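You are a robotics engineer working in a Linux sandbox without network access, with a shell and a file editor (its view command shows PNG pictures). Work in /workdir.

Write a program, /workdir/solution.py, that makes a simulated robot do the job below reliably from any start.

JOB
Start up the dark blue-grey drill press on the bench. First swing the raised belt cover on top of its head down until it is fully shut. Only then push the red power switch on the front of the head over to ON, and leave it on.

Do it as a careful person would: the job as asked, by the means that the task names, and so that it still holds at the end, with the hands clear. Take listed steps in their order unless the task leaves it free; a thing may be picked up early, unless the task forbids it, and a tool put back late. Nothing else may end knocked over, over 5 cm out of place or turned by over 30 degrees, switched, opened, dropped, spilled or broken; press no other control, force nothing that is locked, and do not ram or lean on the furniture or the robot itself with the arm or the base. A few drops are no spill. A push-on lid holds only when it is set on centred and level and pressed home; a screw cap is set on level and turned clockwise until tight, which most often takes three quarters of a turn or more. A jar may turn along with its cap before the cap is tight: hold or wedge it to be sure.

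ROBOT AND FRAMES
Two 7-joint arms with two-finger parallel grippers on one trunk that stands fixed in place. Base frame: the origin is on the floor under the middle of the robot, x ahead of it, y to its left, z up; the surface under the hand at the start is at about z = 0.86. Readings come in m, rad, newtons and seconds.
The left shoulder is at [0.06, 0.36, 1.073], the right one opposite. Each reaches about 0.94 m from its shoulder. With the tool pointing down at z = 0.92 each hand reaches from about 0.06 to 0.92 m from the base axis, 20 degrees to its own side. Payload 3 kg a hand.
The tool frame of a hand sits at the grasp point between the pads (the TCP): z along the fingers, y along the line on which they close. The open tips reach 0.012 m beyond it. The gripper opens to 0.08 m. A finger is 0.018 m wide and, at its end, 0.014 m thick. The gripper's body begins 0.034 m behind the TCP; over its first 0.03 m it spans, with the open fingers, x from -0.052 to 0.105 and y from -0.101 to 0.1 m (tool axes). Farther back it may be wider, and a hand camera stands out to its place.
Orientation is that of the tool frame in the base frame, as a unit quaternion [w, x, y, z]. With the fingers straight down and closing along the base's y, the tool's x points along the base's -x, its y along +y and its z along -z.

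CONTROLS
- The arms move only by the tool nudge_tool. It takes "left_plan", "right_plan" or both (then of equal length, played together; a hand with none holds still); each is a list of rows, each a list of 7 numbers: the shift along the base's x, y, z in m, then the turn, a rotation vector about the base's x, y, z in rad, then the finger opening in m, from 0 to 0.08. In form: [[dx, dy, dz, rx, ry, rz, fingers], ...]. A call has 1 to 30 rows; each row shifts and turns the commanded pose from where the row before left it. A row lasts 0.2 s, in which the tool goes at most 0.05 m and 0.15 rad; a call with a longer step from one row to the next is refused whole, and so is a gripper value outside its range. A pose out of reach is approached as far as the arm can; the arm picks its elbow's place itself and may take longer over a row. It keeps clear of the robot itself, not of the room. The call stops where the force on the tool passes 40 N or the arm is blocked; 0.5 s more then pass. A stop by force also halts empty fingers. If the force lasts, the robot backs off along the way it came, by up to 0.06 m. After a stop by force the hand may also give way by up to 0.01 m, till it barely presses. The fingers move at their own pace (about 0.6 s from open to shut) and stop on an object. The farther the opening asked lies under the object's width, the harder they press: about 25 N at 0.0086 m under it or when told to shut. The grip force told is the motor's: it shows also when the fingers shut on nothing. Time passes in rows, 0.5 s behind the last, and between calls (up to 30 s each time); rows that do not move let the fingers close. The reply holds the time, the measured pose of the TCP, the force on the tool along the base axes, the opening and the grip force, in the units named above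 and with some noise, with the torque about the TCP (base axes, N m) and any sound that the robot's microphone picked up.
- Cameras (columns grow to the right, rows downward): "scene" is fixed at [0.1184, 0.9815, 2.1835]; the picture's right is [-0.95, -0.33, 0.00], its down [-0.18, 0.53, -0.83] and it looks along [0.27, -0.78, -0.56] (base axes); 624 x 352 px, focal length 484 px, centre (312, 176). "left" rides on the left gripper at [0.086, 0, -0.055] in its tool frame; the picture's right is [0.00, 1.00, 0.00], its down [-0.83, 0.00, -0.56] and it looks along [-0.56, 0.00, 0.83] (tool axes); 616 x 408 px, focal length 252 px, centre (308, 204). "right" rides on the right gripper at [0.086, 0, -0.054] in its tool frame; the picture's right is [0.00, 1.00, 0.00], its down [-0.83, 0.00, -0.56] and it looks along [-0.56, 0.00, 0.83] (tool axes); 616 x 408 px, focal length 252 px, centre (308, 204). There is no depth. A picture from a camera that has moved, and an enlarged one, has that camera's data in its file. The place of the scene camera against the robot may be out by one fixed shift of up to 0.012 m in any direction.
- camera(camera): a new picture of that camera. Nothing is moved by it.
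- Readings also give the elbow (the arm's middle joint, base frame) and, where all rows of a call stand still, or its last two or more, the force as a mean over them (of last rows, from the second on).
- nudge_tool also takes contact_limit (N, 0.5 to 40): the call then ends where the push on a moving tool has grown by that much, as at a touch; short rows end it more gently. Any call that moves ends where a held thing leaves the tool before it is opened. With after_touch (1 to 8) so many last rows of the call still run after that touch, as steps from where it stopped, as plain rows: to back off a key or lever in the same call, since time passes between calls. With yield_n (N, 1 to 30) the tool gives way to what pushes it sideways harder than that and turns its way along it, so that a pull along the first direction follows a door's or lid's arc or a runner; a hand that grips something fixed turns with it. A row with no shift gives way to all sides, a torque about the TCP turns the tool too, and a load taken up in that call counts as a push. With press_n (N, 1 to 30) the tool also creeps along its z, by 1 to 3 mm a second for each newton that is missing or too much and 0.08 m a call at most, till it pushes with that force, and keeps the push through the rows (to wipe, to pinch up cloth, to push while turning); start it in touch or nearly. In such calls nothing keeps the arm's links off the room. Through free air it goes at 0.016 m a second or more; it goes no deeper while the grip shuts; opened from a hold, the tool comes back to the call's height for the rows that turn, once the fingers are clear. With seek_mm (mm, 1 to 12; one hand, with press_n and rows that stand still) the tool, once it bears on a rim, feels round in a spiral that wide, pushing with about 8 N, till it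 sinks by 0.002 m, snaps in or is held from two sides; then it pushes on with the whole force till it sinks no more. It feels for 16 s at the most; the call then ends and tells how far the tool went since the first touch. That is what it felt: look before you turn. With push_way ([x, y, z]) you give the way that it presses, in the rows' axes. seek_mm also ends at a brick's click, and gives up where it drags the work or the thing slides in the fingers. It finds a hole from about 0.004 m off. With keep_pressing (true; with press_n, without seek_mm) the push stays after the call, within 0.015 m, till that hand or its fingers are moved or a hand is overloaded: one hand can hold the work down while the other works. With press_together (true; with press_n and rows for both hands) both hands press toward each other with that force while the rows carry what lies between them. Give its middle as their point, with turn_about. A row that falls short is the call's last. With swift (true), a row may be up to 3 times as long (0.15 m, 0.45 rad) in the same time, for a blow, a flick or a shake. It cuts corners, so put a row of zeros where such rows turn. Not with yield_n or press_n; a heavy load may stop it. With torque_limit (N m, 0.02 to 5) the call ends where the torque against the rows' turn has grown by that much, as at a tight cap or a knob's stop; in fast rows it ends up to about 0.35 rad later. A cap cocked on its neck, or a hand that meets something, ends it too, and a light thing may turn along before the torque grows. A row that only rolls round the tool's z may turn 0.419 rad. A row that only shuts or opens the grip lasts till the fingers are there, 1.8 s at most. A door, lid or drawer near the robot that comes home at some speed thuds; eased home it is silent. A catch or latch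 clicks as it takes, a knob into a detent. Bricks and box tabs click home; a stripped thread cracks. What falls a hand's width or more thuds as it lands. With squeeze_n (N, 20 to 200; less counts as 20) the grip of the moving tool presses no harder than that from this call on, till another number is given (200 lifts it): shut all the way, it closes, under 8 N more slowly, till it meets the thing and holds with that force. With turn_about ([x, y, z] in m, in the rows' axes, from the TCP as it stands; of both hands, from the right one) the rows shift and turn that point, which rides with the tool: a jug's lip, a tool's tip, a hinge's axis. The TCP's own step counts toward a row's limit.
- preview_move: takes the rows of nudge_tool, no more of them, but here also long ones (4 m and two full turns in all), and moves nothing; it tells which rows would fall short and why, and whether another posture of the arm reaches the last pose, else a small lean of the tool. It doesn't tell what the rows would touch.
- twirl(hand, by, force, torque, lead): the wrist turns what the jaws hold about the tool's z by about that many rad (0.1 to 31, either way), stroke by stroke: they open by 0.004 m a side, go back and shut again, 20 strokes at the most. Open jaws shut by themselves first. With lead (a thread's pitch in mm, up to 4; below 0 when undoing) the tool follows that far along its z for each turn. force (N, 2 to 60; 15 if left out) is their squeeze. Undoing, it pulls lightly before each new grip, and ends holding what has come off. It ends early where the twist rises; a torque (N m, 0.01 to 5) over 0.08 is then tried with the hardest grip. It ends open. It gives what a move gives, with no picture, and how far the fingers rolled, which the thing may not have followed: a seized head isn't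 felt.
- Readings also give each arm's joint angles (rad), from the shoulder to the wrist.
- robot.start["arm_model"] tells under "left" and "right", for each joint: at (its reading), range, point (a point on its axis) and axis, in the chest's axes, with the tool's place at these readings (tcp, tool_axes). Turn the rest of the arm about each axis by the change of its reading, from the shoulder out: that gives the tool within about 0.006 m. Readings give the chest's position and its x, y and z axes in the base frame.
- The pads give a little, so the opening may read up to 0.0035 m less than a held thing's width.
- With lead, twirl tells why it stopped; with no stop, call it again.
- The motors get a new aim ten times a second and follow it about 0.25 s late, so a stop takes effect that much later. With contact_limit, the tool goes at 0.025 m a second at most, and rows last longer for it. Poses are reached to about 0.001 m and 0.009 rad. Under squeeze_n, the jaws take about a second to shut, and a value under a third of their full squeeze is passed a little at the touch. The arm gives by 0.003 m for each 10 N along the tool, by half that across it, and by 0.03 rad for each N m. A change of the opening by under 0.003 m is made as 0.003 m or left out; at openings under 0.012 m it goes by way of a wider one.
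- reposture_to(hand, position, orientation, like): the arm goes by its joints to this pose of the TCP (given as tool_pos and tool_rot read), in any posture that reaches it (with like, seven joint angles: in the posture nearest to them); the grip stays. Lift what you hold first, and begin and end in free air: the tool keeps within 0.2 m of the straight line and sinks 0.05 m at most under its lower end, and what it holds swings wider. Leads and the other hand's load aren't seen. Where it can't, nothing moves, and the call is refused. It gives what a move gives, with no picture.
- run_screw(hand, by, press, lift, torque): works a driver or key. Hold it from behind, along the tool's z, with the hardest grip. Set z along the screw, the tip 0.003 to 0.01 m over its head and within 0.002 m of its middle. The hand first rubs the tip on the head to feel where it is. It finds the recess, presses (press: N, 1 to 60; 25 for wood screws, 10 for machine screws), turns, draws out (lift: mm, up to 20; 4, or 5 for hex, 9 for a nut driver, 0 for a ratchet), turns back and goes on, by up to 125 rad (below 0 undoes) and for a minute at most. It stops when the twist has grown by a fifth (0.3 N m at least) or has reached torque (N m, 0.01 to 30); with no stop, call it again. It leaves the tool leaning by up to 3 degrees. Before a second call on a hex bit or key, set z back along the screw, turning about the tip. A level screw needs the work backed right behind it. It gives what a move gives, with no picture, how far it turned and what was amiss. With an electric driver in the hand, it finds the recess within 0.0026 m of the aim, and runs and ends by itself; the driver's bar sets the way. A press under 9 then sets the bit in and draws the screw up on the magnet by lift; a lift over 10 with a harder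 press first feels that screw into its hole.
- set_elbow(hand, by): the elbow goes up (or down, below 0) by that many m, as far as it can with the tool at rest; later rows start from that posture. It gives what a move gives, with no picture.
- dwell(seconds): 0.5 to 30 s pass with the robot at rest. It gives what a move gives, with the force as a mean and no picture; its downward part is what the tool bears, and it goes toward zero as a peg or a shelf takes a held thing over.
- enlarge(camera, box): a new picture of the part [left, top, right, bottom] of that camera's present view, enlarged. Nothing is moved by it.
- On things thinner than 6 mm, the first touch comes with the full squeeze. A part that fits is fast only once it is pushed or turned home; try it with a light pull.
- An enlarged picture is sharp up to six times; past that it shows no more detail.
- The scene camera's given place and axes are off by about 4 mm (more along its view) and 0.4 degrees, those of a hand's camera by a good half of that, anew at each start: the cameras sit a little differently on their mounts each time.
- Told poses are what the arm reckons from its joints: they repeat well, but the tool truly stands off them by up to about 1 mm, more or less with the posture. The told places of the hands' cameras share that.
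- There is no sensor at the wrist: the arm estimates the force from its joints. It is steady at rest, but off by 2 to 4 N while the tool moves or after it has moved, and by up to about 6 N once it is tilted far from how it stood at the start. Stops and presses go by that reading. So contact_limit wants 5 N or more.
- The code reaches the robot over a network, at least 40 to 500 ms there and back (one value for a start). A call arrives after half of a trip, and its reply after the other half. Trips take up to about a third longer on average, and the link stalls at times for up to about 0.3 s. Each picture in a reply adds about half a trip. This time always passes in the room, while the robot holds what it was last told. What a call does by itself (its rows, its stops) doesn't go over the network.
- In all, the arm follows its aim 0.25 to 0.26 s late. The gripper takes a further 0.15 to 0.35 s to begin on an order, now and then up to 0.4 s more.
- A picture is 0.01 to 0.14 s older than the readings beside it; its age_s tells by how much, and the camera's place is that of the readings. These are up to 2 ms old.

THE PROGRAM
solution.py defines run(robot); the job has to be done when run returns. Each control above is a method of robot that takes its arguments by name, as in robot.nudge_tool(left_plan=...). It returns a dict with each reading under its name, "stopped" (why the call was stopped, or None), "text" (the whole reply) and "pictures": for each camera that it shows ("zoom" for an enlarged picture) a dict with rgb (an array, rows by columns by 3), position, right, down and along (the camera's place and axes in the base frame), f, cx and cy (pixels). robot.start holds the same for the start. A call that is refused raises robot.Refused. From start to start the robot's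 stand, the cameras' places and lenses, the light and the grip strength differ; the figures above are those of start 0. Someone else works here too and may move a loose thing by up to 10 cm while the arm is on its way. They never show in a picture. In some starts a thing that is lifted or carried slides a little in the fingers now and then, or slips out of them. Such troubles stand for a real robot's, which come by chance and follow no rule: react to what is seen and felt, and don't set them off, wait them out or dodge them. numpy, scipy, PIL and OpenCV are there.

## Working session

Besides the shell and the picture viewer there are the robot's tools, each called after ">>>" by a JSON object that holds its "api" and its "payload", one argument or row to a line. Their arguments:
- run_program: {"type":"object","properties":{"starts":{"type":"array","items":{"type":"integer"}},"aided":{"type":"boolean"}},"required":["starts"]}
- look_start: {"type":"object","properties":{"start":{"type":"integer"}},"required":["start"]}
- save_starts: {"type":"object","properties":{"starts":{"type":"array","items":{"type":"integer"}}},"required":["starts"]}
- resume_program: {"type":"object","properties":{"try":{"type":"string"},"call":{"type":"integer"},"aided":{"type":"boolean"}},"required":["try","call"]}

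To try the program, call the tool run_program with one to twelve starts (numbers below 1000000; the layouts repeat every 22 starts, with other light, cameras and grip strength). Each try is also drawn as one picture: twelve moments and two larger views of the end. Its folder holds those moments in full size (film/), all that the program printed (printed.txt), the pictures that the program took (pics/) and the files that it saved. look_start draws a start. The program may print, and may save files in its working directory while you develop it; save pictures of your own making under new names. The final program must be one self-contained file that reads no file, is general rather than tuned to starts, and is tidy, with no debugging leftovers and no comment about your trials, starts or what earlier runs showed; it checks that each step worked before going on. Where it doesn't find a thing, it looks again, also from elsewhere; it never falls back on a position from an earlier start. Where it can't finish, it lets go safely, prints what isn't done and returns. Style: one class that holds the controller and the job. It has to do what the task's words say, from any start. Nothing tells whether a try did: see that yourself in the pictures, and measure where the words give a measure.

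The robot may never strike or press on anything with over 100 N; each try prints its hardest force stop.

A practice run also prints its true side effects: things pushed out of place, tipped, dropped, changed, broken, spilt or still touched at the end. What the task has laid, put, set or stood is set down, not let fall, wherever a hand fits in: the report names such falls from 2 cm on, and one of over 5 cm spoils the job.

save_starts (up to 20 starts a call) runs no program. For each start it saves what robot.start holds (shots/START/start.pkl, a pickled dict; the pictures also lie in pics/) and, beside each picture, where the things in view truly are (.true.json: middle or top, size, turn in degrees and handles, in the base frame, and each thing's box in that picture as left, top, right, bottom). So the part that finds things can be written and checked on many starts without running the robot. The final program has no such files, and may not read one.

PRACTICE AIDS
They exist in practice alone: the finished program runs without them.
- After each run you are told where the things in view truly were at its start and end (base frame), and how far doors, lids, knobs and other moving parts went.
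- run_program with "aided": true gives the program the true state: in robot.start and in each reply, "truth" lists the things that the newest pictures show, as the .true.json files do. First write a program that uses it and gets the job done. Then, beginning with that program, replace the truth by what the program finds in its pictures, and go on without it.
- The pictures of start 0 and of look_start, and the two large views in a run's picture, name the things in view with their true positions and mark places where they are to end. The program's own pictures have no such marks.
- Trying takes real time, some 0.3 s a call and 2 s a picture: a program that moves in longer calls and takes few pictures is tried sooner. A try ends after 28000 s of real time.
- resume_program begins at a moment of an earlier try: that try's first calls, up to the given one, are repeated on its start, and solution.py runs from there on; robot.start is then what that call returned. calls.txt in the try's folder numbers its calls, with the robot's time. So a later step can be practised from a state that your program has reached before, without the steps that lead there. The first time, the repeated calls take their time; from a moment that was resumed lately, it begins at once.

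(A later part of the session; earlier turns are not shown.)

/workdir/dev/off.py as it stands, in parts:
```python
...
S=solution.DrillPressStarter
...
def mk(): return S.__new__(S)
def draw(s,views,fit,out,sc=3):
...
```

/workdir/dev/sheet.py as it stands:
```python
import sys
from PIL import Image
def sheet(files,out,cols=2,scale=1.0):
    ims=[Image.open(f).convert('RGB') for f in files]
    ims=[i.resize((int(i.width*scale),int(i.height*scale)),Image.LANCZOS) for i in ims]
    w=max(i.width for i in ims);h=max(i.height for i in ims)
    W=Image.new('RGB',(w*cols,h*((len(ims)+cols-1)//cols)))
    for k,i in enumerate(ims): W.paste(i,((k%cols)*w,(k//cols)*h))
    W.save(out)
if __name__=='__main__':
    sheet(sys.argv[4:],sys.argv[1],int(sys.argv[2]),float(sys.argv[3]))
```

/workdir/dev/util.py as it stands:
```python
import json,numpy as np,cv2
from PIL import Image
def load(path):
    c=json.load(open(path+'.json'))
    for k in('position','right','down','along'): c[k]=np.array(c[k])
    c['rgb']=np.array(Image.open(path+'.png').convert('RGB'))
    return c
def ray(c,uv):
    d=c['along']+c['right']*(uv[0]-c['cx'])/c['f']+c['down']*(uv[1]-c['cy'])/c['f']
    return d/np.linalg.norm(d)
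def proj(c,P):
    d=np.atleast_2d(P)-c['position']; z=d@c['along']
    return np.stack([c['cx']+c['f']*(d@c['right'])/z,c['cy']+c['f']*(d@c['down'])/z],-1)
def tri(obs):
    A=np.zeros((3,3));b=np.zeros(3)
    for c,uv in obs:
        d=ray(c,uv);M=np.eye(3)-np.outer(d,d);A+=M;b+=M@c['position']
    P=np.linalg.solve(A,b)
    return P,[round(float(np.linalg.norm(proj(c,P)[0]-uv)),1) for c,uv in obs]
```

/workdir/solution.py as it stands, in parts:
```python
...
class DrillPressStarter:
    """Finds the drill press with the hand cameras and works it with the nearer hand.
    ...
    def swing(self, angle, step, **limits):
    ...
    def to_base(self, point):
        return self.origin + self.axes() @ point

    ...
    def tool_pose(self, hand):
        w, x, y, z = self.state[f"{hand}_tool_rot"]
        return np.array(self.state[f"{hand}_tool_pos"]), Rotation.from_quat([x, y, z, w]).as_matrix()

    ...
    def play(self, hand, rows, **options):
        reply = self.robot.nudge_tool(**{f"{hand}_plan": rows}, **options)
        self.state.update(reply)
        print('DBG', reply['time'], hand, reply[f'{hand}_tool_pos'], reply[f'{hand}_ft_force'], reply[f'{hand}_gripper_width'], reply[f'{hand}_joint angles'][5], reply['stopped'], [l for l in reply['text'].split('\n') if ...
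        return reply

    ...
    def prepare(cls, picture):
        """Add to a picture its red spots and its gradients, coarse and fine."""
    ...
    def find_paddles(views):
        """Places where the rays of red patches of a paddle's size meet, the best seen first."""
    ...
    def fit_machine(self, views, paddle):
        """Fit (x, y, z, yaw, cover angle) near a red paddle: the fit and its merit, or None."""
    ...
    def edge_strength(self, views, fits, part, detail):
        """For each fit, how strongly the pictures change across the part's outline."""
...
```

View /workdir/pics/a.png

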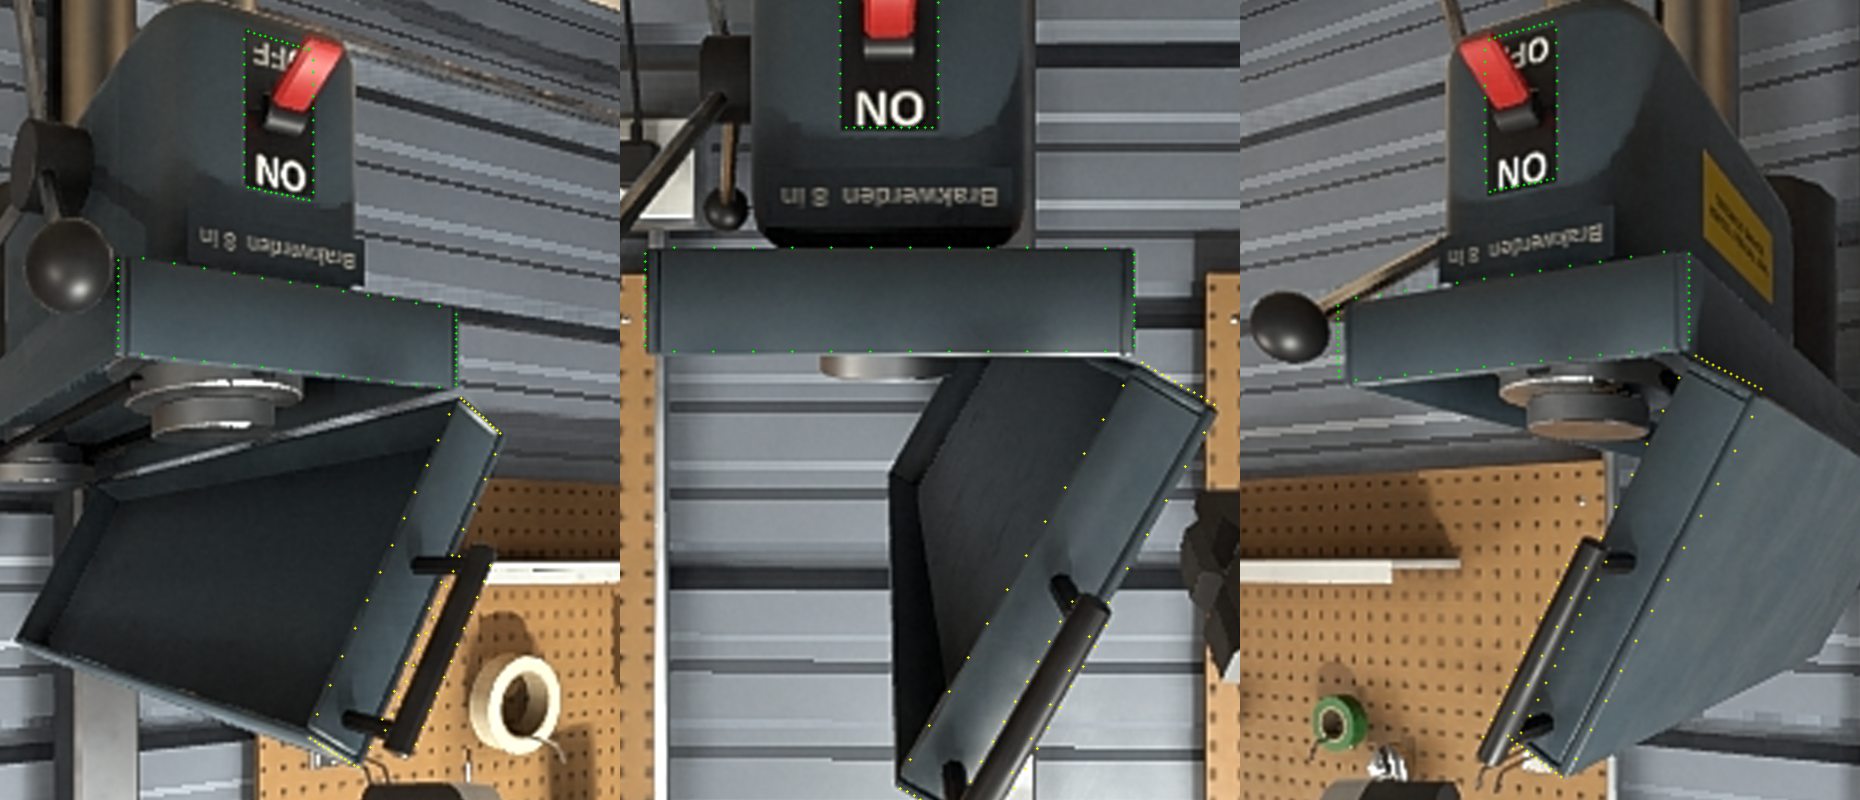

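>>> {"api": "run_program", "payload": {
  "starts": [0,1,5]
}}

```text
start 0: the program ran to its end; ended at 87 s after 40 calls; force stops 0; side effects: none; picture: runs/007_start0/film.png
truly, at the start (base frame, m): belt cover middle [0.755, -0.083, 1.53], turned to 60.0 degrees (shut 0.0, open 100.0); drill press switch middle [0.57, -0.145, 1.331], turned to -0.0 degrees (shut 0.0, open 50.0); drill press feed lever middle [0.67, -0.231, 1.33], turned to -0.0 degrees (shut 0.0, open 160.0); drill press quill middle [0.635, -0.145, 1.303], slid to -0.0 (shut 0.0, open 0.07); drill press chuck middle [0.635, -0.145, 1.212], turned to 0.0 degrees (shut 0.0, open 360.0); cup lid middle [0.471, -0.502, 1.032], turned -62.0 degrees; drill vise screw middle [0.503, -0.145, 1.07], turned to -0.0 degrees (shut 0.0, open 2520.0); drill vise jaw middle [0.58, -0.145, 1.069], slid to -0.0 (shut 0.0, open 0.028); drill press table middle [0.64, -0.145, 1.041], slid to 0.06 (shut 0.0, open 0.08); paper coffee cup middle [0.579, -0.306, 0.941], turned -62.0 degrees; paper coffee cup middle [0.471, -0.502, 0.941], turned -62.0 degrees; table crank middle [0.77, -0.217, 1.068], turned to -0.0 degrees (shut -2160.0, open 720.0); tape measure middle [0.539, 0.482, 0.895], turned -50.0 degrees
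truly, at the end (base frame, m): belt cover middle [0.755, -0.146, 1.47], turned to -0.0 degrees (shut 0.0, open 100.0); drill press switch middle [0.57, -0.145, 1.345], turned to 50.0 degrees (shut 0.0, open 50.0); drill press quill middle [0.635, -0.145, 1.302], slid to 0.0 (shut 0.0, open 0.07); drill press feed lever middle [0.67, -0.231, 1.33], turned to -0.0 degrees (shut 0.0, open 160.0); drill press chuck middle [0.635, -0.145, 1.212], turned to 88342.1 degrees (shut 0.0, open 360.0)
truly, parts that move: belt cover turns from 0 (shut) to 100 (open) degrees: 60 at the start, -0 to 60 on the way, -0 at the end; drill press switch turns from 0 (shut) to 50 (open) degrees: -0 at the start, -0 to 50 on the way, 50 at the end; drill press feed lever turns from 0 (shut) to 160 (open) degrees: -0 at the start, -0 to -0 on the way, -0 at the end; drill press quill slides from 0 (shut) to 70 (open) mm: -0 at the start, -0 to -0 on the way, 0 at the end; drill press chuck turns from 0 (shut) to 360 (open) degrees: 0 at the start, 0 to 88342.1 on the way, 88342.1 at the end; drill vise screw turns from 0 (shut) to 2520 (open) degrees: -0 at the start, -0 to -0 on the way, -0 at the end; drill vise jaw slides from 0 (shut) to 28 (open) mm: -0 at the start, -0 to -0 on the way, -0 at the end; drill press table slides from 0 (shut) to 80 (open) mm: 60 at the start, 60 to 60 on the way, 60 at the end
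1.9, 1.6, 1.1] 0.08 1.494 None []
DBG fit [ 0.5828 -0.1451  1.3353] [-0.72 60.64] [np.float64(1.75), np.float64(1.82)]
DBG [ 0.5828 -0.1451  1.3353] [-0.72 60.64] 1.75 [-0.015  -0.0003 -0.0085]
DBG 24.9 right [0.4606, -0.1048, 1.5482] [0.4, 2.3, 2.9] 0.05 0.246 None []
DBG 26.4 right [0.4598, -0.1043, 1.548] [-0.2, 2.3, 2.4] 0.05 0.244 None []
DBG 30.9 right [0.5398, -0.106, 1.5473] [-0.3, 2.6, 2.6] 0.05 0.161 None []
DBG 33.7 right [0.5396, -0.1058, 1.5474] [-0.4, 2.5, 3.6] 0.0097 0.168 None []
DBG 35.2 right [0.5397, -0.1059, 1.5473] [-0.3, 2.1, 3.7] 0.0174 0.161 None []
DBG 40.5 right [0.5392, -0.172, 1.4686] [1.2, 1.9, 1.7] 0.0174 -0.077 None []
DBG 46.0 right [0.5389, -0.1743, 1.4563] [0.8, 0.6, 5.1] 0.0181 -0.12 stopped in row 22 (right hand): the force on the tool changed by as much as was asked; the commanded pose now lies on the row's line, as far along as the tool got ["stopped in row 22 (right hand): the force on the tool changed by as much as was asked; the commanded pose now lies on the row's line, as far along as the tool got"]
DBG 47.5 right [0.5395, -0.1744, 1.4554] [0.5, 1.9, 2.6] 0.0502 -0.103 None []
DBG 49.3 right [0.4587, -0.1732, 1.4563] [1.6, 1.9, 3.6] 0.0502 0.012 None []
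DBG 53.8 right [0.3945, -0.2549, 1.5293] [-0.2, -0.4, 3.3] 0.08 1.14 None []
DBG 56.4 right [0.379, -0.1632, 1.5296] [0.9, 0.4, 1.8] 0.08 1.19 None []
DBG 59.0 right [0.3928, -0.0687, 1.53] [0.6, 2.2, 2.0] 0.08 1.58 None []
DBG fit [ 0.584  -0.1453  1.3348] [ 0.57 -0.64] [np.float64(1.83), np.float64(1.78)]
DBG [ 0.584  -0.1453  1.3348] [ 0.57 -0.64] 1.78 [-0.0158  0.     -0.008 ]
DBG 63.3 right [0.4753, -0.1467, 1.2969] [0.7, 1.0, 2.9] 0.0 -0.569 None []
DBG 64.8 right [0.475, -0.1464, 1.297] [1.2, 1.6, 2.6] 0.0 -0.545 None []
DBG 69.4 right [0.5547, -0.145, 1.2974] [0.5, 1.6, 3.5] 0.0 -0.513 None []
DBG 73.7 right [0.5544, -0.1445, 1.3282] [0.8, 1.2, 2.0] 0.0 -0.438 None []
DBG 75.7 right [0.5558, -0.1453, 1.2969] [1.0, 1.9, 2.5] 0.0 -0.51 None ['heard: click']
DBG 77.3 right [0.4757, -0.1464, 1.2963] [1.2, 1.0, 2.9] 0.0 -0.4 None []
DBG 80.2 right [0.3984, -0.2583, 1.53] [0.7, -0.8, 1.8] 0.08 1.183 None []
DBG 82.9 right [0.3799, -0.1682, 1.529] [1.5, 1.0, 0.9] 0.08 1.232 None []
DBG 85.7 right [0.3926, -0.0736, 1.5299] [1.3, 2.1, 1.5] 0.08 1.623 None []
DBG fit [ 0.5844 -0.1453  1.335 ] [ 0.86 -0.5 ] [np.float64(1.83), np.float64(1.83)]
DBG [ 0.5844 -0.1453  1.335 ] [ 0.86 -0.5 ] 1.83 [-0.0187  0.0005  0.008 ]
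Done: the belt cover is shut and the switch is ON.

start 1: the program ran to its end; ended at 73 s after 40 calls; force stops 0; side effects: none; picture: runs/007_start1/film.png
truly, at the start (base frame, m): belt cover middle [0.805, -0.033, 1.53], turned to 60.0 degrees (shut 0.0, open 100.0); drill press switch middle [0.62, -0.095, 1.331], turned to -0.0 degrees (shut 0.0, open 50.0); drill press feed lever middle [0.72, -0.181, 1.33], turned to -0.0 degrees (shut 0.0, open 160.0); drill press quill middle [0.685, -0.095, 1.303], slid to -0.0 (shut 0.0, open 0.07); cup lid middle [0.521, -0.452, 1.032], turned -62.0 degrees; drill press chuck middle [0.685, -0.095, 1.212], turned to 0.0 degrees (shut 0.0, open 360.0); drill vise screw middle [0.553, -0.095, 1.07], turned to -0.0 degrees (shut 0.0, open 2520.0); drill vise jaw middle [0.63, -0.095, 1.069], slid to -0.0 (shut 0.0, open 0.028); paper coffee cup middle [0.521, -0.452, 0.941], turned -62.0 degrees; paper coffee cup middle [0.629, -0.256, 0.941], turned -62.0 degrees; drill press table middle [0.69, -0.095, 1.041], slid to 0.06 (shut 0.0, open 0.08); table crank middle [0.82, -0.167, 1.068], turned to -0.0 degrees (shut -2160.0, open 720.0); tape measure middle [0.589, 0.532, 0.895], turned -50.0 degrees
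truly, at the end (base frame, m): belt cover middle [0.805, -0.096, 1.47], turned to -0.0 degrees (shut 0.0, open 100.0); drill press switch middle [0.62, -0.095, 1.345], turned to 49.9 degrees (shut 0.0, open 50.0); drill press quill middle [0.685, -0.095, 1.302], slid to 0.0 (shut 0.0, open 0.07); drill press feed lever middle [0.72, -0.181, 1.33], turned to -0.0 degrees (shut 0.0, open 160.0); drill press chuck middle [0.685, -0.095, 1.212], turned to 68285.5 degrees (shut 0.0, open 360.0)
truly, parts that move: belt cover turns from 0 (shut) to 100 (open) degrees: 60 at the start, -0 to 60 on the way, -0 at the end; drill press switch turns from 0 (shut) to 50 (open) degrees: -0 at the start, -0 to 49.9 on the way, 49.9 at the end; drill press feed lever turns from 0 (shut) to 160 (open) degrees: -0 at the start, -0 to -0 on the way, -0 at the end; drill press quill slides from 0 (shut) to 70 (open) mm: -0 at the start, -0 to -0 on the way, 0 at the end; drill press chuck turns from 0 (shut) to 360 (open) degrees: 0 at the start, 0 to 68285.5 on the way, 68285.5 at the end; drill vise screw turns from 0 (shut) to 2520 (open) degrees: -0 at the start, -0 to -0 on the way, -0 at the end; drill vise jaw slides from 0 (shut) to 28 (open) mm: -0 at the start, -0 to -0 on the way, -0 at the end; drill press table slides from 0 (shut) to 80 (open) mm: 60 at the start, 60 to 60 on the way, 60 at the end
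 0.6363 -0.0951  1.3375] [-1.29 59.64] [np.float64(1.59), np.float64(1.7)]
DBG [ 0.6363 -0.0951  1.3375] [-1.29 59.64] 1.59 [-0.0185 -0.0003 -0.0087]
DBG 20.8 right [0.5145, -0.0547, 1.5502] [-3.8, -0.9, 2.1] 0.05 0.298 None []
DBG 22.0 right [0.514, -0.055, 1.5489] [-3.2, -1.3, 2.3] 0.05 0.286 None []
DBG 26.2 right [0.5941, -0.057, 1.5488] [-2.2, -0.5, 2.4] 0.05 0.237 None []
DBG 28.4 right [0.594, -0.0569, 1.5488] [-2.3, -0.7, 2.5] 0.0095 0.237 None []
DBG 29.7 right [0.594, -0.057, 1.5487] [-2.3, -0.6, 2.5] 0.0185 0.237 None []
DBG 34.7 right [0.5933, -0.1217, 1.4711] [-1.7, -0.9, 3.8] 0.0185 -0.054 None []
DBG 40.5 right [0.5923, -0.1237, 1.4559] [-1.9, 1.3, 6.1] 0.0189 -0.084 stopped in row 26 (right hand): the force on the tool changed by as much as was asked; the commanded pose now lies on the row's line, as far along as the tool got ['heard: thud', "stopped in row 26 (right hand): the force on the tool changed by as much as was asked; the commanded pose now lies on the row's line, as far along as the tool got"]
DBG 41.8 right [0.593, -0.1244, 1.455] [-1.1, 0.1, 3.6] 0.05 -0.089 None []
DBG 43.2 right [0.5121, -0.1221, 1.4547] [-1.7, 1.6, 2.8] 0.05 0.01 None []
DBG 47.4 right [0.4481, -0.2021, 1.532] [-1.1, 0.5, 1.5] 0.08 1.047 None []
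DBG 49.2 right [0.4318, -0.1114, 1.5325] [-1.9, -1.6, 1.5] 0.08 1.133 None []
DBG 51.0 right [0.4476, -0.0171, 1.5324] [-0.4, -0.2, 1.4] 0.08 1.756 None []
DBG fit [ 0.6353 -0.0954  1.3385] [-0.43 -0.79] [np.float64(1.73), np.float64(1.68)]
DBG [ 0.6353 -0.0954  1.3385] [-0.43 -0.79] 1.68 [-0.0158 -0.0003 -0.0062]
DBG 54.4 right [0.5261, -0.0942, 1.2997] [0.4, 0.7, 1.5] 0.0 -0.459 None []
DBG 55.6 right [0.5255, -0.0945, 1.3012] [-0.3, 1.2, 0.9] 0.0 -0.442 None []
DBG 59.8 right [0.6073, -0.0948, 1.3009] [-3.1, -0.9, 1.7] 0.0 -0.401 None []
DBG 63.8 right [0.6059, -0.094, 1.3313] [-0.8, -0.6, 1.2] 0.0 -0.333 None ['heard: click']
DBG 65.5 right [0.6061, -0.0964, 1.3003] [0.5, -0.3, 2.9] 0.0 -0.403 None []
DBG 67.0 right [0.526, -0.0953, 1.301] [-0.8, -0.6, 1.7] 0.0 -0.328 None []
DBG 69.5 right [0.4476, -0.2049, 1.5328] [0.4, 1.6, 0.1] 0.0796 1.059 None []
DBG 71.3 right [0.4315, -0.1145, 1.5327] [-0.4, 0.6, 1.6] 0.0796 1.19 None []
DBG 73.1 right [0.446, -0.0199, 1.5327] [-1.2, 0.4, 0.3] 0.0796 1.744 None []
DBG fit [ 0.6369 -0.0952  1.338 ] [-0.43 -0.64] [np.float64(1.75), np.float64(1.71)]
DBG [ 0.6369 -0.0952  1.338 ] [-0.43 -0.64] 1.71 [-0.0195  0.      0.009 ]
Done: the belt cover is shut and the switch is ON.

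start 5: the program ran to its end; ended at 82 s after 40 calls; force stops 0; side effects: none; picture: runs/007_start5/film.png
truly, at the start (base frame, m): belt cover middle [0.755, -0.033, 1.53], turned to 60.0 degrees (shut 0.0, open 100.0); drill press switch middle [0.57, -0.095, 1.331], turned to -0.0 degrees (shut 0.0, open 50.0); drill press feed lever middle [0.67, -0.181, 1.33], turned to -0.0 degrees (shut 0.0, open 160.0); drill press quill middle [0.635, -0.095, 1.303], slid to -0.0 (shut 0.0, open 0.07); drill press chuck middle [0.635, -0.095, 1.212], turned to 0.0 degrees (shut 0.0, open 360.0); cup lid middle [0.471, -0.452, 1.032], turned -62.0 degrees; drill vise jaw middle [0.58, -0.095, 1.069], slid to -0.0 (shut 0.0, open 0.028); drill vise screw middle [0.503, -0.095, 1.07], turned to -0.0 degrees (shut 0.0, open 2520.0); table crank middle [0.77, -0.167, 1.068], turned to -0.0 degrees (shut -2160.0, open 720.0); drill press table middle [0.64, -0.095, 1.041], slid to 0.06 (shut 0.0, open 0.08); paper coffee cup middle [0.579, -0.256, 0.941], turned -62.0 degrees; paper coffee cup middle [0.471, -0.452, 0.941], turned -62.0 degrees; tape measure middle [0.539, 0.532, 0.895], turned -50.0 degrees
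truly, at the end (base frame, m): belt cover middle [0.755, -0.096, 1.47], turned to -0.0 degrees (shut 0.0, open 100.0); drill press switch middle [0.57, -0.095, 1.345], turned to 50.0 degrees (shut 0.0, open 50.0); drill press quill middle [0.635, -0.095, 1.302], slid to 0.0 (shut 0.0, open 0.07); drill press feed lever middle [0.67, -0.181, 1.33], turned to -0.0 degrees (shut 0.0, open 160.0); drill press chuck middle [0.635, -0.095, 1.212], turned to 78412.4 degrees (shut 0.0, open 360.0)
truly, parts that move: belt cover turns from 0 (shut) to 100 (open) degrees: 60 at the start, -0 to 60 on the way, -0 at the end; drill press switch turns from 0 (shut) to 50 (open) degrees: -0 at the start, -0 to 50 on the way, 50 at the end; drill press feed lever turns from 0 (shut) to 160 (open) degrees: -0 at the start, -0 to -0 on the way, -0 at the end; drill press quill slides from 0 (shut) to 70 (open) mm: -0 at the start, -0 to -0 on the way, 0 at the end; drill press chuck turns from 0 (shut) to 360 (open) degrees: 0 at the start, 0 to 78412.4 on the way, 78412.4 at the end; drill vise jaw slides from 0 (shut) to 28 (open) mm: -0 at the start, -0 to -0 on the way, -0 at the end; drill vise screw turns from 0 (shut) to 2520 (open) degrees: -0 at the start, -0 to -0 on the way, -0 at the end; table crank turns from -2160 (shut) to 720 (open) degrees: -0 at the start, -0 to -0 on the way, -0 at the end
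  1.3366] [-1.   59.64] [np.float64(1.6), np.float64(1.66)]
DBG [ 0.5846 -0.094   1.3366] [-1.   59.64] 1.6 [-0.0162  0.0003 -0.006 ]
DBG 23.9 right [0.4623, -0.054, 1.5487] [-2.5, 2.7, 4.3] 0.0502 0.302 None []
DBG 25.3 right [0.462, -0.054, 1.5487] [-2.5, 2.6, 4.2] 0.0502 0.304 None []
DBG 29.8 right [0.5422, -0.0562, 1.5481] [-2.0, 3.9, 3.5] 0.0502 0.229 None []
DBG 33.1 right [0.5419, -0.0562, 1.5484] [-1.6, 3.8, 3.7] 0.0095 0.234 None []
DBG 34.6 right [0.5419, -0.0561, 1.5484] [-1.5, 3.8, 3.7] 0.0186 0.234 None []
DBG 39.8 right [0.5413, -0.1223, 1.4694] [-1.2, 2.5, 3.5] 0.0186 -0.012 None []
DBG 45.4 right [0.5399, -0.1234, 1.4565] [-0.8, 4.1, 5.7] 0.019 -0.033 stopped in row 24 (right hand): the force on the tool changed by as much as was asked; the commanded pose now lies on the row's line, as far along as the tool got ['heard: thud', "stopped in row 24 (right hand): the force on the tool changed by as much as was asked; the commanded pose now lies on the row's line, as far along as the tool got"]
DBG 46.8 right [0.5406, -0.1245, 1.4553] [-1.2, 3.3, 4.4] 0.0498 -0.038 None []
DBG 48.4 right [0.4607, -0.1227, 1.4561] [-1.5, 0.9, 3.3] 0.0498 0.089 None []
DBG 52.8 right [0.3944, -0.2013, 1.5306] [-1.2, 1.3, 1.7] 0.0798 1.082 None []
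DBG 55.2 right [0.3801, -0.1098, 1.5305] [-1.8, 1.7, 2.4] 0.0798 1.175 None []
DBG 57.4 right [0.3947, -0.0161, 1.5311] [-1.1, 2.4, 3.1] 0.0798 1.651 None []
DBG fit [ 0.5858 -0.0943  1.3367] [ 0.14 -0.79] [np.float64(1.75), np.float64(1.71)]
DBG [ 0.5858 -0.0943  1.3367] [ 0.14 -0.79] 1.71 [-0.0177  0.0003 -0.006 ]
DBG 60.7 right [0.4778, -0.0942, 1.299] [-1.5, 2.8, 3.1] 0.0099 -0.283 None []
DBG 62.1 right [0.4766, -0.0943, 1.2992] [-1.4, 2.6, 4.3] 0.0 -0.269 None []
DBG 66.6 right [0.5561, -0.0943, 1.2989] [-2.3, 3.8, 2.7] 0.0 -0.387 None []
DBG 70.8 right [0.556, -0.0944, 1.3295] [-2.4, 3.3, 4.4] 0.0 -0.316 None ['heard: click']
DBG 72.6 right [0.5568, -0.0944, 1.2987] [-0.5, 2.2, 2.4] 0.0 -0.382 None []
DBG 74.2 right [0.477, -0.0942, 1.2981] [-1.8, 2.3, 4.2] 0.0 -0.255 None []
DBG 76.9 right [0.3975, -0.2047, 1.531] [-1.7, 0.1, 1.4] 0.0802 1.114 None []
DBG 79.1 right [0.3821, -0.1156, 1.531] [-1.5, 1.3, 2.2] 0.0802 1.229 None []
DBG 81.4 right [0.3951, -0.0192, 1.5315] [-0.3, 1.8, 1.9] 0.0802 1.749 None []
DBG fit [ 0.5861 -0.0941  1.3366] [-0.14 -0.79] [np.float64(1.72), np.float64(1.72)]
DBG [ 0.5861 -0.0941  1.3366] [-0.14 -0.79] 1.72 [-0.0208  0.0005  0.0102]
Done: the belt cover is shut and the switch is ON.
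```

View /workdir/runs/007_start0/film.png

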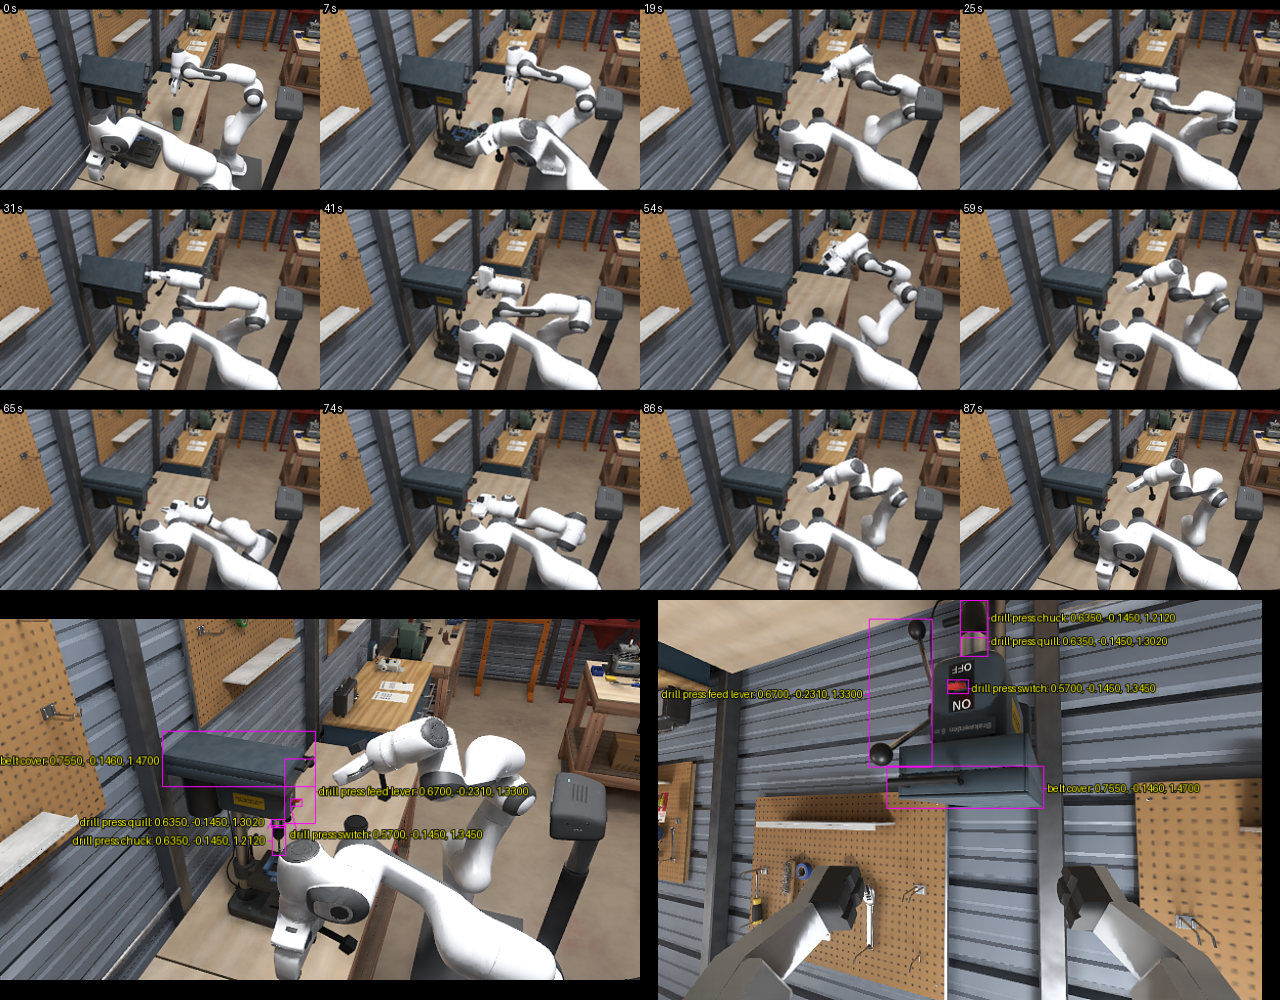

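```bash
cd /workdir; for s in 0 1 5; do grep -E "DBG fit" runs/007_start$s/printed.txt | sed 's/np.float64//g'; echo; done; python3 dev/sheet.py pics/a.png 5 0.6 $(for s in 0 1 5; do ls runs/007_start$s/pics/*.png | grep -v 000_ | head -5; done)
```

```text
DBG fit [ 0.5863 -0.1442  1.3388] [-1.14 59.79] [(1.44), (1.54)]
DBG fit [ 0.5828 -0.1451  1.3353] [-0.72 60.64] [(1.75), (1.82)]
DBG fit [ 0.584  -0.1453  1.3348] [ 0.57 -0.64] [(1.83), (1.78)]
DBG fit [ 0.5844 -0.1453  1.335 ] [ 0.86 -0.5 ] [(1.83), (1.83)]

DBG fit [ 0.6348 -0.0955  1.3398] [-0.13 59.79] [(1.48), (1.39)]
DBG fit [ 0.6363 -0.0951  1.3375] [-1.29 59.64] [(1.59), (1.7)]
DBG fit [ 0.6353 -0.0954  1.3385] [-0.43 -0.79] [(1.73), (1.68)]
DBG fit [ 0.6369 -0.0952  1.338 ] [-0.43 -0.64] [(1.75), (1.71)]

DBG fit [ 0.5855 -0.0929  1.3406] [-0.57 58.57] [(1.42), (1.36)]
DBG fit [ 0.5846 -0.094   1.3366] [-1.   59.64] [(1.6), (1.66)]
DBG fit [ 0.5858 -0.0943  1.3367] [ 0.14 -0.79] [(1.75), (1.71)]
DBG fit [ 0.5861 -0.0941  1.3366] [-0.14 -0.79] [(1.72), (1.72)]
```

View /workdir/pics/a.png

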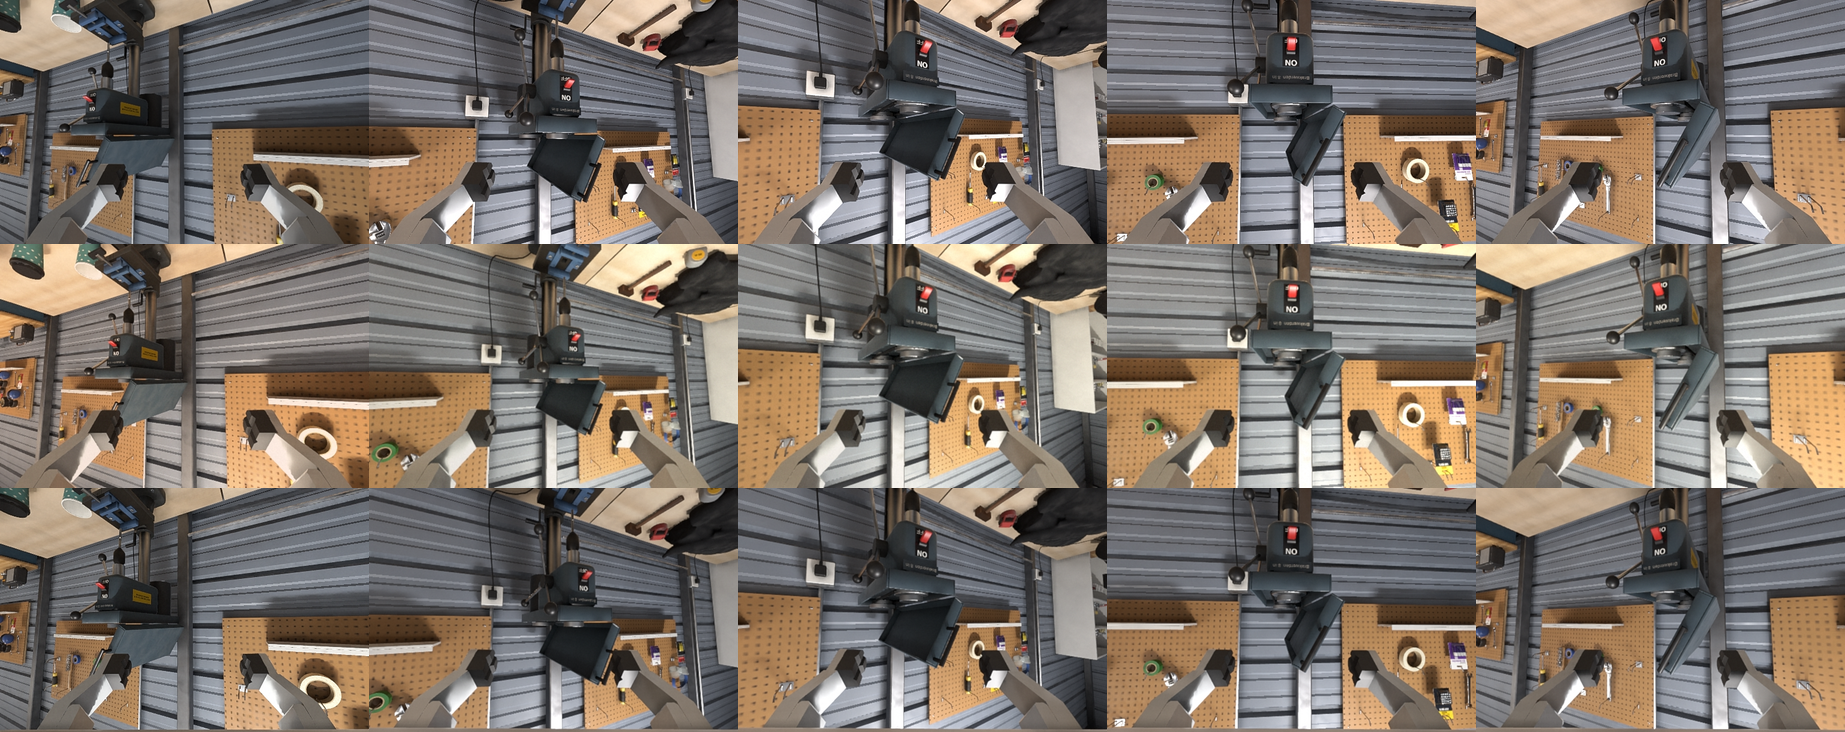

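```bash
cd /workdir; cp solution.py dev/v1.py; sed -n 14,24p runs/007_start1/calls.txt; cat >> solution.py <<'EOF'

def run(robot):
    log=open('log.txt','w')
    s=DrillPressStarter(robot); s.hand='right'; s.origin=np.array([0.635,-0.095,1.338]); s.yaw=0
    def show(tag):
        r=s.state; T={t['name']:t.get('now') for t in r.get('truth',[])}
        p=np.array(r['right_tool_pos'])-s.to_base(s.HINGE)
        hand=np.degrees(np.arctan2(p[2],-p[1])-np.arctan2(0.014,0.112))
        print(tag,r['time'],round(hand,2),T.get('belt cover'),r['right_ft_force'],r['right_gripper_width'],[l[:30] for l in r['text'].split('\n') if not l.startswith(('left','right','chest','time'))],file=log,flush=True)
        return hand
    robot.camera(camera='scene')
    s.play('right',[[0]*6+[0.018]]*2); a=show('start')
    s.swing(np.radians(a-6),np.radians(2.5)); show('6')
    for k in range(9):
        s.swing(np.radians(1),np.radians(0.25)); show('loose')
    for step in (0.2,0.4,0.8):
        s.LOOSE_GAP=0.018
        s.play('right',[[0,0,0.003,0,0,0,0.018]]*2)
        s.LOOSE_GAP=0.0
        s.play('right',[[0]*7],squeeze_n=20); show('grip')
        about=s.to_base(s.HINGE+s.BAR[0]*X)-s.tool_pose('right')[0]
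        s.play('right',[[0,0,0,-np.radians(1),0,0,0]]*3+[[0]*7]*2,turn_about=about.tolist()); a=show('up')
        s.swing(np.radians(a+3),np.radians(step),contact_limit=8); show(f'gripped {step}')
EOF
grep -n "DBG" runs/007_start1/printed.txt | sed -n 10,17p | cut -c1-100
```

```text
14 20.8 s nudge_tool
15 22.0 s nudge_tool
16 26.2 s nudge_tool
17 28.4 s nudge_tool
18 29.7 s nudge_tool
19 34.7 s nudge_tool
20 40.5 s nudge_tool
21 41.8 s nudge_tool
22 43.2 s nudge_tool
23 47.4 s nudge_tool
24 47.5 s camera
10:DBG fit [ 0.6363 -0.0951  1.3375] [-1.29 59.64] [np.float64(1.59), np.float64(1.7)]
11:DBG [ 0.6363 -0.0951  1.3375] [-1.29 59.64] 1.59 [-0.0185 -0.0003 -0.0087]
12:DBG 20.8 right [0.5145, -0.0547, 1.5502] [-3.8, -0.9, 2.1] 0.05 0.298 None []
13:DBG 22.0 right [0.514, -0.055, 1.5489] [-3.2, -1.3, 2.3] 0.05 0.286 None []
14:DBG 26.2 right [0.5941, -0.057, 1.5488] [-2.2, -0.5, 2.4] 0.05 0.237 None []
15:DBG 28.4 right [0.594, -0.0569, 1.5488] [-2.3, -0.7, 2.5] 0.0095 0.237 None []
16:DBG 29.7 right [0.594, -0.057, 1.5487] [-2.3, -0.6, 2.5] 0.0185 0.237 None []
17:DBG 34.7 right [0.5933, -0.1217, 1.4711] [-1.7, -0.9, 3.8] 0.0185 -0.054 None []
```

>>> {"api": "resume_program", "payload": {
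  "try": "runs/007_start1",
  "call": 18,
  "aided": true
}}

```text
start 1: the program ran to its end; ended at 74 s after 24 calls; force stops 0; side effects: drill press cover is still touched; picture: runs/008_start1/film.png
truly, at the start (base frame, m): belt cover middle [0.805, -0.033, 1.53], turned to 60.0 degrees (shut 0.0, open 100.0); drill press switch middle [0.62, -0.095, 1.331], turned to -0.0 degrees (shut 0.0, open 50.0); drill press feed lever middle [0.72, -0.181, 1.33], turned to -0.0 degrees (shut 0.0, open 160.0); drill press quill middle [0.685, -0.095, 1.303], slid to -0.0 (shut 0.0, open 0.07); cup lid middle [0.521, -0.452, 1.032], turned -62.0 degrees; drill press chuck middle [0.685, -0.095, 1.212], turned to 0.0 degrees (shut 0.0, open 360.0); drill vise screw middle [0.553, -0.095, 1.07], turned to -0.0 degrees (shut 0.0, open 2520.0); drill vise jaw middle [0.63, -0.095, 1.069], slid to -0.0 (shut 0.0, open 0.028); paper coffee cup middle [0.521, -0.452, 0.941], turned -62.0 degrees; paper coffee cup middle [0.629, -0.256, 0.941], turned -62.0 degrees; drill press table middle [0.69, -0.095, 1.041], slid to 0.06 (shut 0.0, open 0.08); table crank middle [0.82, -0.167, 1.068], turned to -0.0 degrees (shut -2160.0, open 720.0); tape measure middle [0.589, 0.532, 0.895], turned -50.0 degrees
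truly, at the end (base frame, m): belt cover middle [0.805, -0.096, 1.47], turned to -0.0 degrees (shut 0.0, open 100.0); drill press switch middle [0.62, -0.095, 1.331], turned to -0.0 degrees (shut 0.0, open 50.0); drill press feed lever middle [0.72, -0.181, 1.33], turned to -0.0 degrees (shut 0.0, open 160.0); drill press chuck middle [0.685, -0.095, 1.212], turned to 0.0 degrees (shut 0.0, open 360.0); drill vise screw middle [0.553, -0.095, 1.07], turned to -0.0 degrees (shut 0.0, open 2520.0); drill vise jaw middle [0.63, -0.095, 1.069], slid to -0.0 (shut 0.0, open 0.028); drill press table middle [0.69, -0.095, 1.041], slid to 0.06 (shut 0.0, open 0.08)
truly, parts that move: belt cover turns from 0 (shut) to 100 (open) degrees: 60 at the start, 0 to 60 on the way, -0 at the end; drill press switch turns from 0 (shut) to 50 (open) degrees: -0 at the start, -0 to -0 on the way, -0 at the end; drill press feed lever turns from 0 (shut) to 160 (open) degrees: -0 at the start, -0 to -0 on the way, -0 at the end; drill press quill slides from 0 (shut) to 70 (open) mm: -0 at the start, -0 to -0 on the way, -0 at the end; drill press chuck turns from 0 (shut) to 360 (open) degrees: 0 at the start, 0 to 0 on the way, 0 at the end; drill vise screw turns from 0 (shut) to 2520 (open) degrees: -0 at the start, -0 to -0 on the way, -0 at the end; drill vise jaw slides from 0 (shut) to 28 (open) mm: -0 at the start, -0 to -0 on the way, -0 at the end; drill press table slides from 0 (shut) to 80 (open) mm: 60 at the start, 60 to 60 on the way, 60 at the end
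 -0.035 None []
DBG 40.2 right [0.5939, -0.122, 1.4668] [-1.9, -0.4, 2.4] 0.0185 -0.04 None []
DBG 41.6 right [0.5941, -0.1222, 1.4645] [-2.3, -1.4, 2.2] 0.0185 -0.042 None []
DBG 43.0 right [0.5942, -0.1231, 1.4624] [-1.8, -1.0, 2.6] 0.0185 -0.049 None []
DBG 44.4 right [0.5941, -0.1234, 1.46] [-1.3, -0.7, 2.8] 0.0185 -0.056 None []
DBG 45.8 right [0.5942, -0.1236, 1.4578] [-1.7, -0.1, 2.6] 0.0185 -0.063 None []
DBG 47.2 right [0.5941, -0.1235, 1.4561] [-1.4, 0.0, 2.2] 0.0185 -0.056 None []
DBG 48.6 right [0.5939, -0.1233, 1.4559] [-1.1, 0.2, 5.1] 0.0189 -0.065 None []
DBG 49.6 right [0.5945, -0.1245, 1.46] [-2.1, 0.4, 2.2] 0.0185 -0.051 None []
DBG 51.0 right [0.5946, -0.1244, 1.4603] [-1.6, 0.1, 2.5] 0.0101 -0.052 None []
DBG 52.6 right [0.5946, -0.1234, 1.4643] [-1.9, -1.6, -7.1] 0.0099 -0.04 None []
DBG 58.2 right [0.5945, -0.124, 1.46] [-2.2, -0.5, 2.4] 0.0105 -0.047 stopped in row 25 (right hand): the force on the tool changed by as much as was asked; the commanded pose now lies on the row's line, as far along as the tool got ["stopped in row 25 (right hand): the force on the tool changed by as much as was asked; the commanded pose now lies on the row's line, as far along as the tool got"]
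DBG 59.8 right [0.5944, -0.1238, 1.4646] [-1.5, -0.8, -3.9] 0.0197 -0.037 None []
DBG 61.0 right [0.5943, -0.1233, 1.4646] [0.6, 1.2, 2.3] 0.0113 -0.035 None []
DBG 62.6 right [0.5945, -0.1223, 1.4703] [-1.9, 0.3, -7.3] 0.0113 -0.031 None []
DBG 67.5 right [0.5942, -0.124, 1.4602] [1.0, 1.6, 0.5] 0.012 -0.056 stopped in row 22 (right hand): the force on the tool changed by as much as was asked; the commanded pose now lies on the row's line, as far along as the tool got ["stopped in row 22 (right hand): the force on the tool changed by as much as was asked; the commanded pose now lies on the row's line, as far along as the tool got"]
DBG 68.5 right [0.5943, -0.126, 1.4647] [-2.0, -3.0, -6.4] 0.0191 -0.024 None []
DBG 69.7 right [0.5942, -0.125, 1.465] [-0.5, -0.8, -2.5] 0.013 -0.026 None []
DBG 71.3 right [0.5941, -0.1239, 1.4705] [-1.0, -1.3, -8.8] 0.013 -0.017 None []
DBG 74.2 right [0.5942, -0.1255, 1.4601] [-1.7, 0.5, 1.7] 0.0137 -0.042 stopped in row 11 (right hand): the force on the tool changed by as much as was asked; the commanded pose now lies on the row's line, as far along as the tool got ["stopped in row 11 (right hand): the force on the tool changed by as much as was asked; the commanded pose now lies on the row's line, as far along as the tool got"]
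```

```bash
cd /workdir; cat $(ls -d runs/* | tail -1)/log.txt
```

```text
start 30.8 59.67 60.0 [-2.3, -0.5, 2.4] 0.0185 []
6 35.8 6.32 8.2 [-2.1, 0.1, 2.0] 0.0185 []
loose 37.3 5.17 7.2 [-1.7, -1.4, 1.9] 0.0185 []
loose 38.8 4.3 6.3 [-1.9, -1.0, 2.1] 0.0185 []
loose 40.2 3.68 5.5 [-1.9, -0.4, 2.4] 0.0185 []
loose 41.6 2.49 4.4 [-2.3, -1.4, 2.2] 0.0185 []
loose 43.0 1.35 3.3 [-1.8, -1.0, 2.6] 0.0185 []
loose 44.4 0.1 2.1 [-1.3, -0.7, 2.8] 0.0185 []
loose 45.8 -1.04 1.0 [-1.7, -0.1, 2.6] 0.0185 []
loose 47.2 -1.9 0.0 [-1.4, 0.0, 2.2] 0.0185 []
loose 48.6 -2.0 -0.0 [-1.1, 0.2, 5.1] 0.0189 []
grip 51.0 0.19 -0.0 [-1.6, 0.1, 2.5] 0.0101 []
up 52.6 2.29 2.2 [-1.9, -1.6, -7.1] 0.0099 []
gripped 0.2 58.2 0.06 -0.0 [-2.2, -0.5, 2.4] 0.0105 ['stopped in row 25 (right hand)']
grip 61.0 2.45 2.4 [0.6, 1.2, 2.3] 0.0113 []
up 62.6 5.41 5.3 [-1.9, 0.3, -7.3] 0.0113 []
gripped 0.4 67.5 0.17 -0.0 [1.0, 1.6, 0.5] 0.012 ['stopped in row 22 (right hand)']
grip 69.7 2.5 2.5 [-0.5, -0.8, -2.5] 0.013 []
up 71.3 5.33 5.4 [-1.0, -1.3, -8.8] 0.013 []
gripped 0.8 74.2 0.02 -0.0 [-1.7, 0.5, 1.7] 0.0137 ['stopped in row 11 (right hand)']
```

```bash
cd /workdir; cp dev/v1.py solution.py; cat > dev/cal.py <<'EOF'
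from off import *
import glob,io,contextlib,re,os
def truth(st): 
    T={t['name']:t for t in json.load(open(f'/workdir/shots/{st%22}/pics/000_scene.true.json'))['things']}
    return np.array(T['drill press switch']['pivot'])
sets=[]
for d in sorted(glob.glob('/workdir/runs/007_*')):
    st=int(d.split('start')[1]); fs=[f[:-4] for f in sorted(glob.glob(d+'/pics/*_right.png')) if '/000_' not in f]
    V=[S.prepare(load(f)) for f in fs[1:]]
    sets.append((truth(st),[(V[0:3],60),(V[3:6],0),(V[6:9],0)]))
L=lambda r,ids:[S.prepare(load(f'/workdir/runs/{r}_start2/pics/{n:03d}_right')) for n in ids]
sets.append((truth(2),[(L('005',(3,12,17,21,26)),60),(L('006',(57,61,90,93)),0)]))
s=mk()
def setdims(p):
    s.FRONT_X=p[0]; s.TRAY=((-p[1],p[1]),(p[2],p[3])); s.SWITCH_PLATE=((-p[4],p[4]),(p[5],p[6]))
    s.COVER=((p[7],p[8]),(p[9],p[10])); s.BAR=np.array([p[11],-0.112,p[12]]); s.BAR_RADIUS=p[13]
p=np.array([-.015,.08,.073,.107,.017,-.031,.031,-.162,-.002,0,.031,-.043,.014,.0055])
import itertools
G=np.array(list(itertools.product((0,-1,1),repeat=3)))
def sc(groups,O):
    O=np.atleast_2d(O)
    return sum(s.edge_strength(V,np.c_[O,np.zeros(len(O)),np.full(len(O),np.radians(a))],part,'fine') for V,a in groups for part in('body','cover'))
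O=[t.copy() for t,_ in sets]
for it in range(4):
    setdims(p)
    for i,(t,g) in enumerate(sets):
        for st in(.002,.001,.001,.0005,.00025):
            c=O[i]+st*G; O[i]=c[np.argmax(sc(g,c))]
    for k in range(len(p)):
        ds=np.arange(-.003,.0031,.00025) if it<2 else np.arange(-.001,.0011,.00025); v=[]
        for d in ds:
            q=p.copy();q[k]+=d;setdims(q);v.append(sum(sc(g,o)[0] for (t,g),o in zip(sets,O)))
        p[k]+=ds[np.argmax(v)]
    print(max(v),p); print([o-t for o,(t,g) in zip(O,sets)])
EOF
cd dev; python3 cal.py
```

```text
38.01133694798787 [-0.0137  0.0803  0.0722  0.1082  0.0168 -0.028   0.029  -0.162  -0.0022
  0.0003  0.0303 -0.046   0.0112  0.004 ]
[array([-0.0013, -0.0005, -0.0032]), array([ 0.0015, -0.0005, -0.0008]), array([ 0.001,  0.001, -0.002]), array([-0.0008,  0.003 , -0.0005])]
38.71998614220314 [-0.0135  0.0803  0.0722  0.1082  0.0168 -0.027   0.0293 -0.1618 -0.0025
  0.0003  0.03   -0.047   0.0113  0.004 ]
[array([-0.002 , -0.0003, -0.0032]), array([ 0.0008, -0.0005, -0.0003]), array([ 0.0008,  0.001 , -0.0017]), array([-0.0013,  0.0033, -0.001 ])]
38.78063210367362 [-0.0135  0.0803  0.0725  0.1082  0.0168 -0.0267  0.0293 -0.1618 -0.0027
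  0.0003  0.03   -0.047   0.0113  0.004 ]
[array([-0.0023, -0.0003, -0.0032]), array([ 0.0005, -0.0005, -0.0003]), array([ 0.0003,  0.0008, -0.0017]), array([-0.001 ,  0.0033, -0.001 ])]
38.78357733954854 [-0.0135  0.08    0.0725  0.1082  0.0168 -0.0267  0.0293 -0.1618 -0.0027
  0.0003  0.03   -0.0467  0.0113  0.004 ]
[array([-0.0023, -0.0003, -0.0032]), array([ 0.0005, -0.0005, -0.0003]), array([ 0.0003,  0.0008, -0.0017]), array([-0.0013,  0.0033, -0.001 ])]
```

```bash
cd /workdir/dev; cat > ov.py <<'EOF'
from off import *
import glob
s=mk(); s.TRAY=((-.08,.08),(.073,.108)); s.COVER=((-.162,-.002),(0,.030))
d='/workdir/runs/007_start1'
fs=[f[:-4] for f in sorted(glob.glob(d+'/pics/*_right.png')) if '/000_' not in f]
V=[S.prepare(load(f)) for f in fs[4:7]]
f=s.fit_machine(V,S.find_paddles(V)[0])[0]
f[3:]=0
draw(s,V,f,'/workdir/pics/a.png',sc=4)
EOF
python3 ov.py
```

```text
DBG fit [ 0.6356 -0.0954  1.3382] [-0.43 -0.36] [np.float64(1.77), np.float64(1.69)]
```

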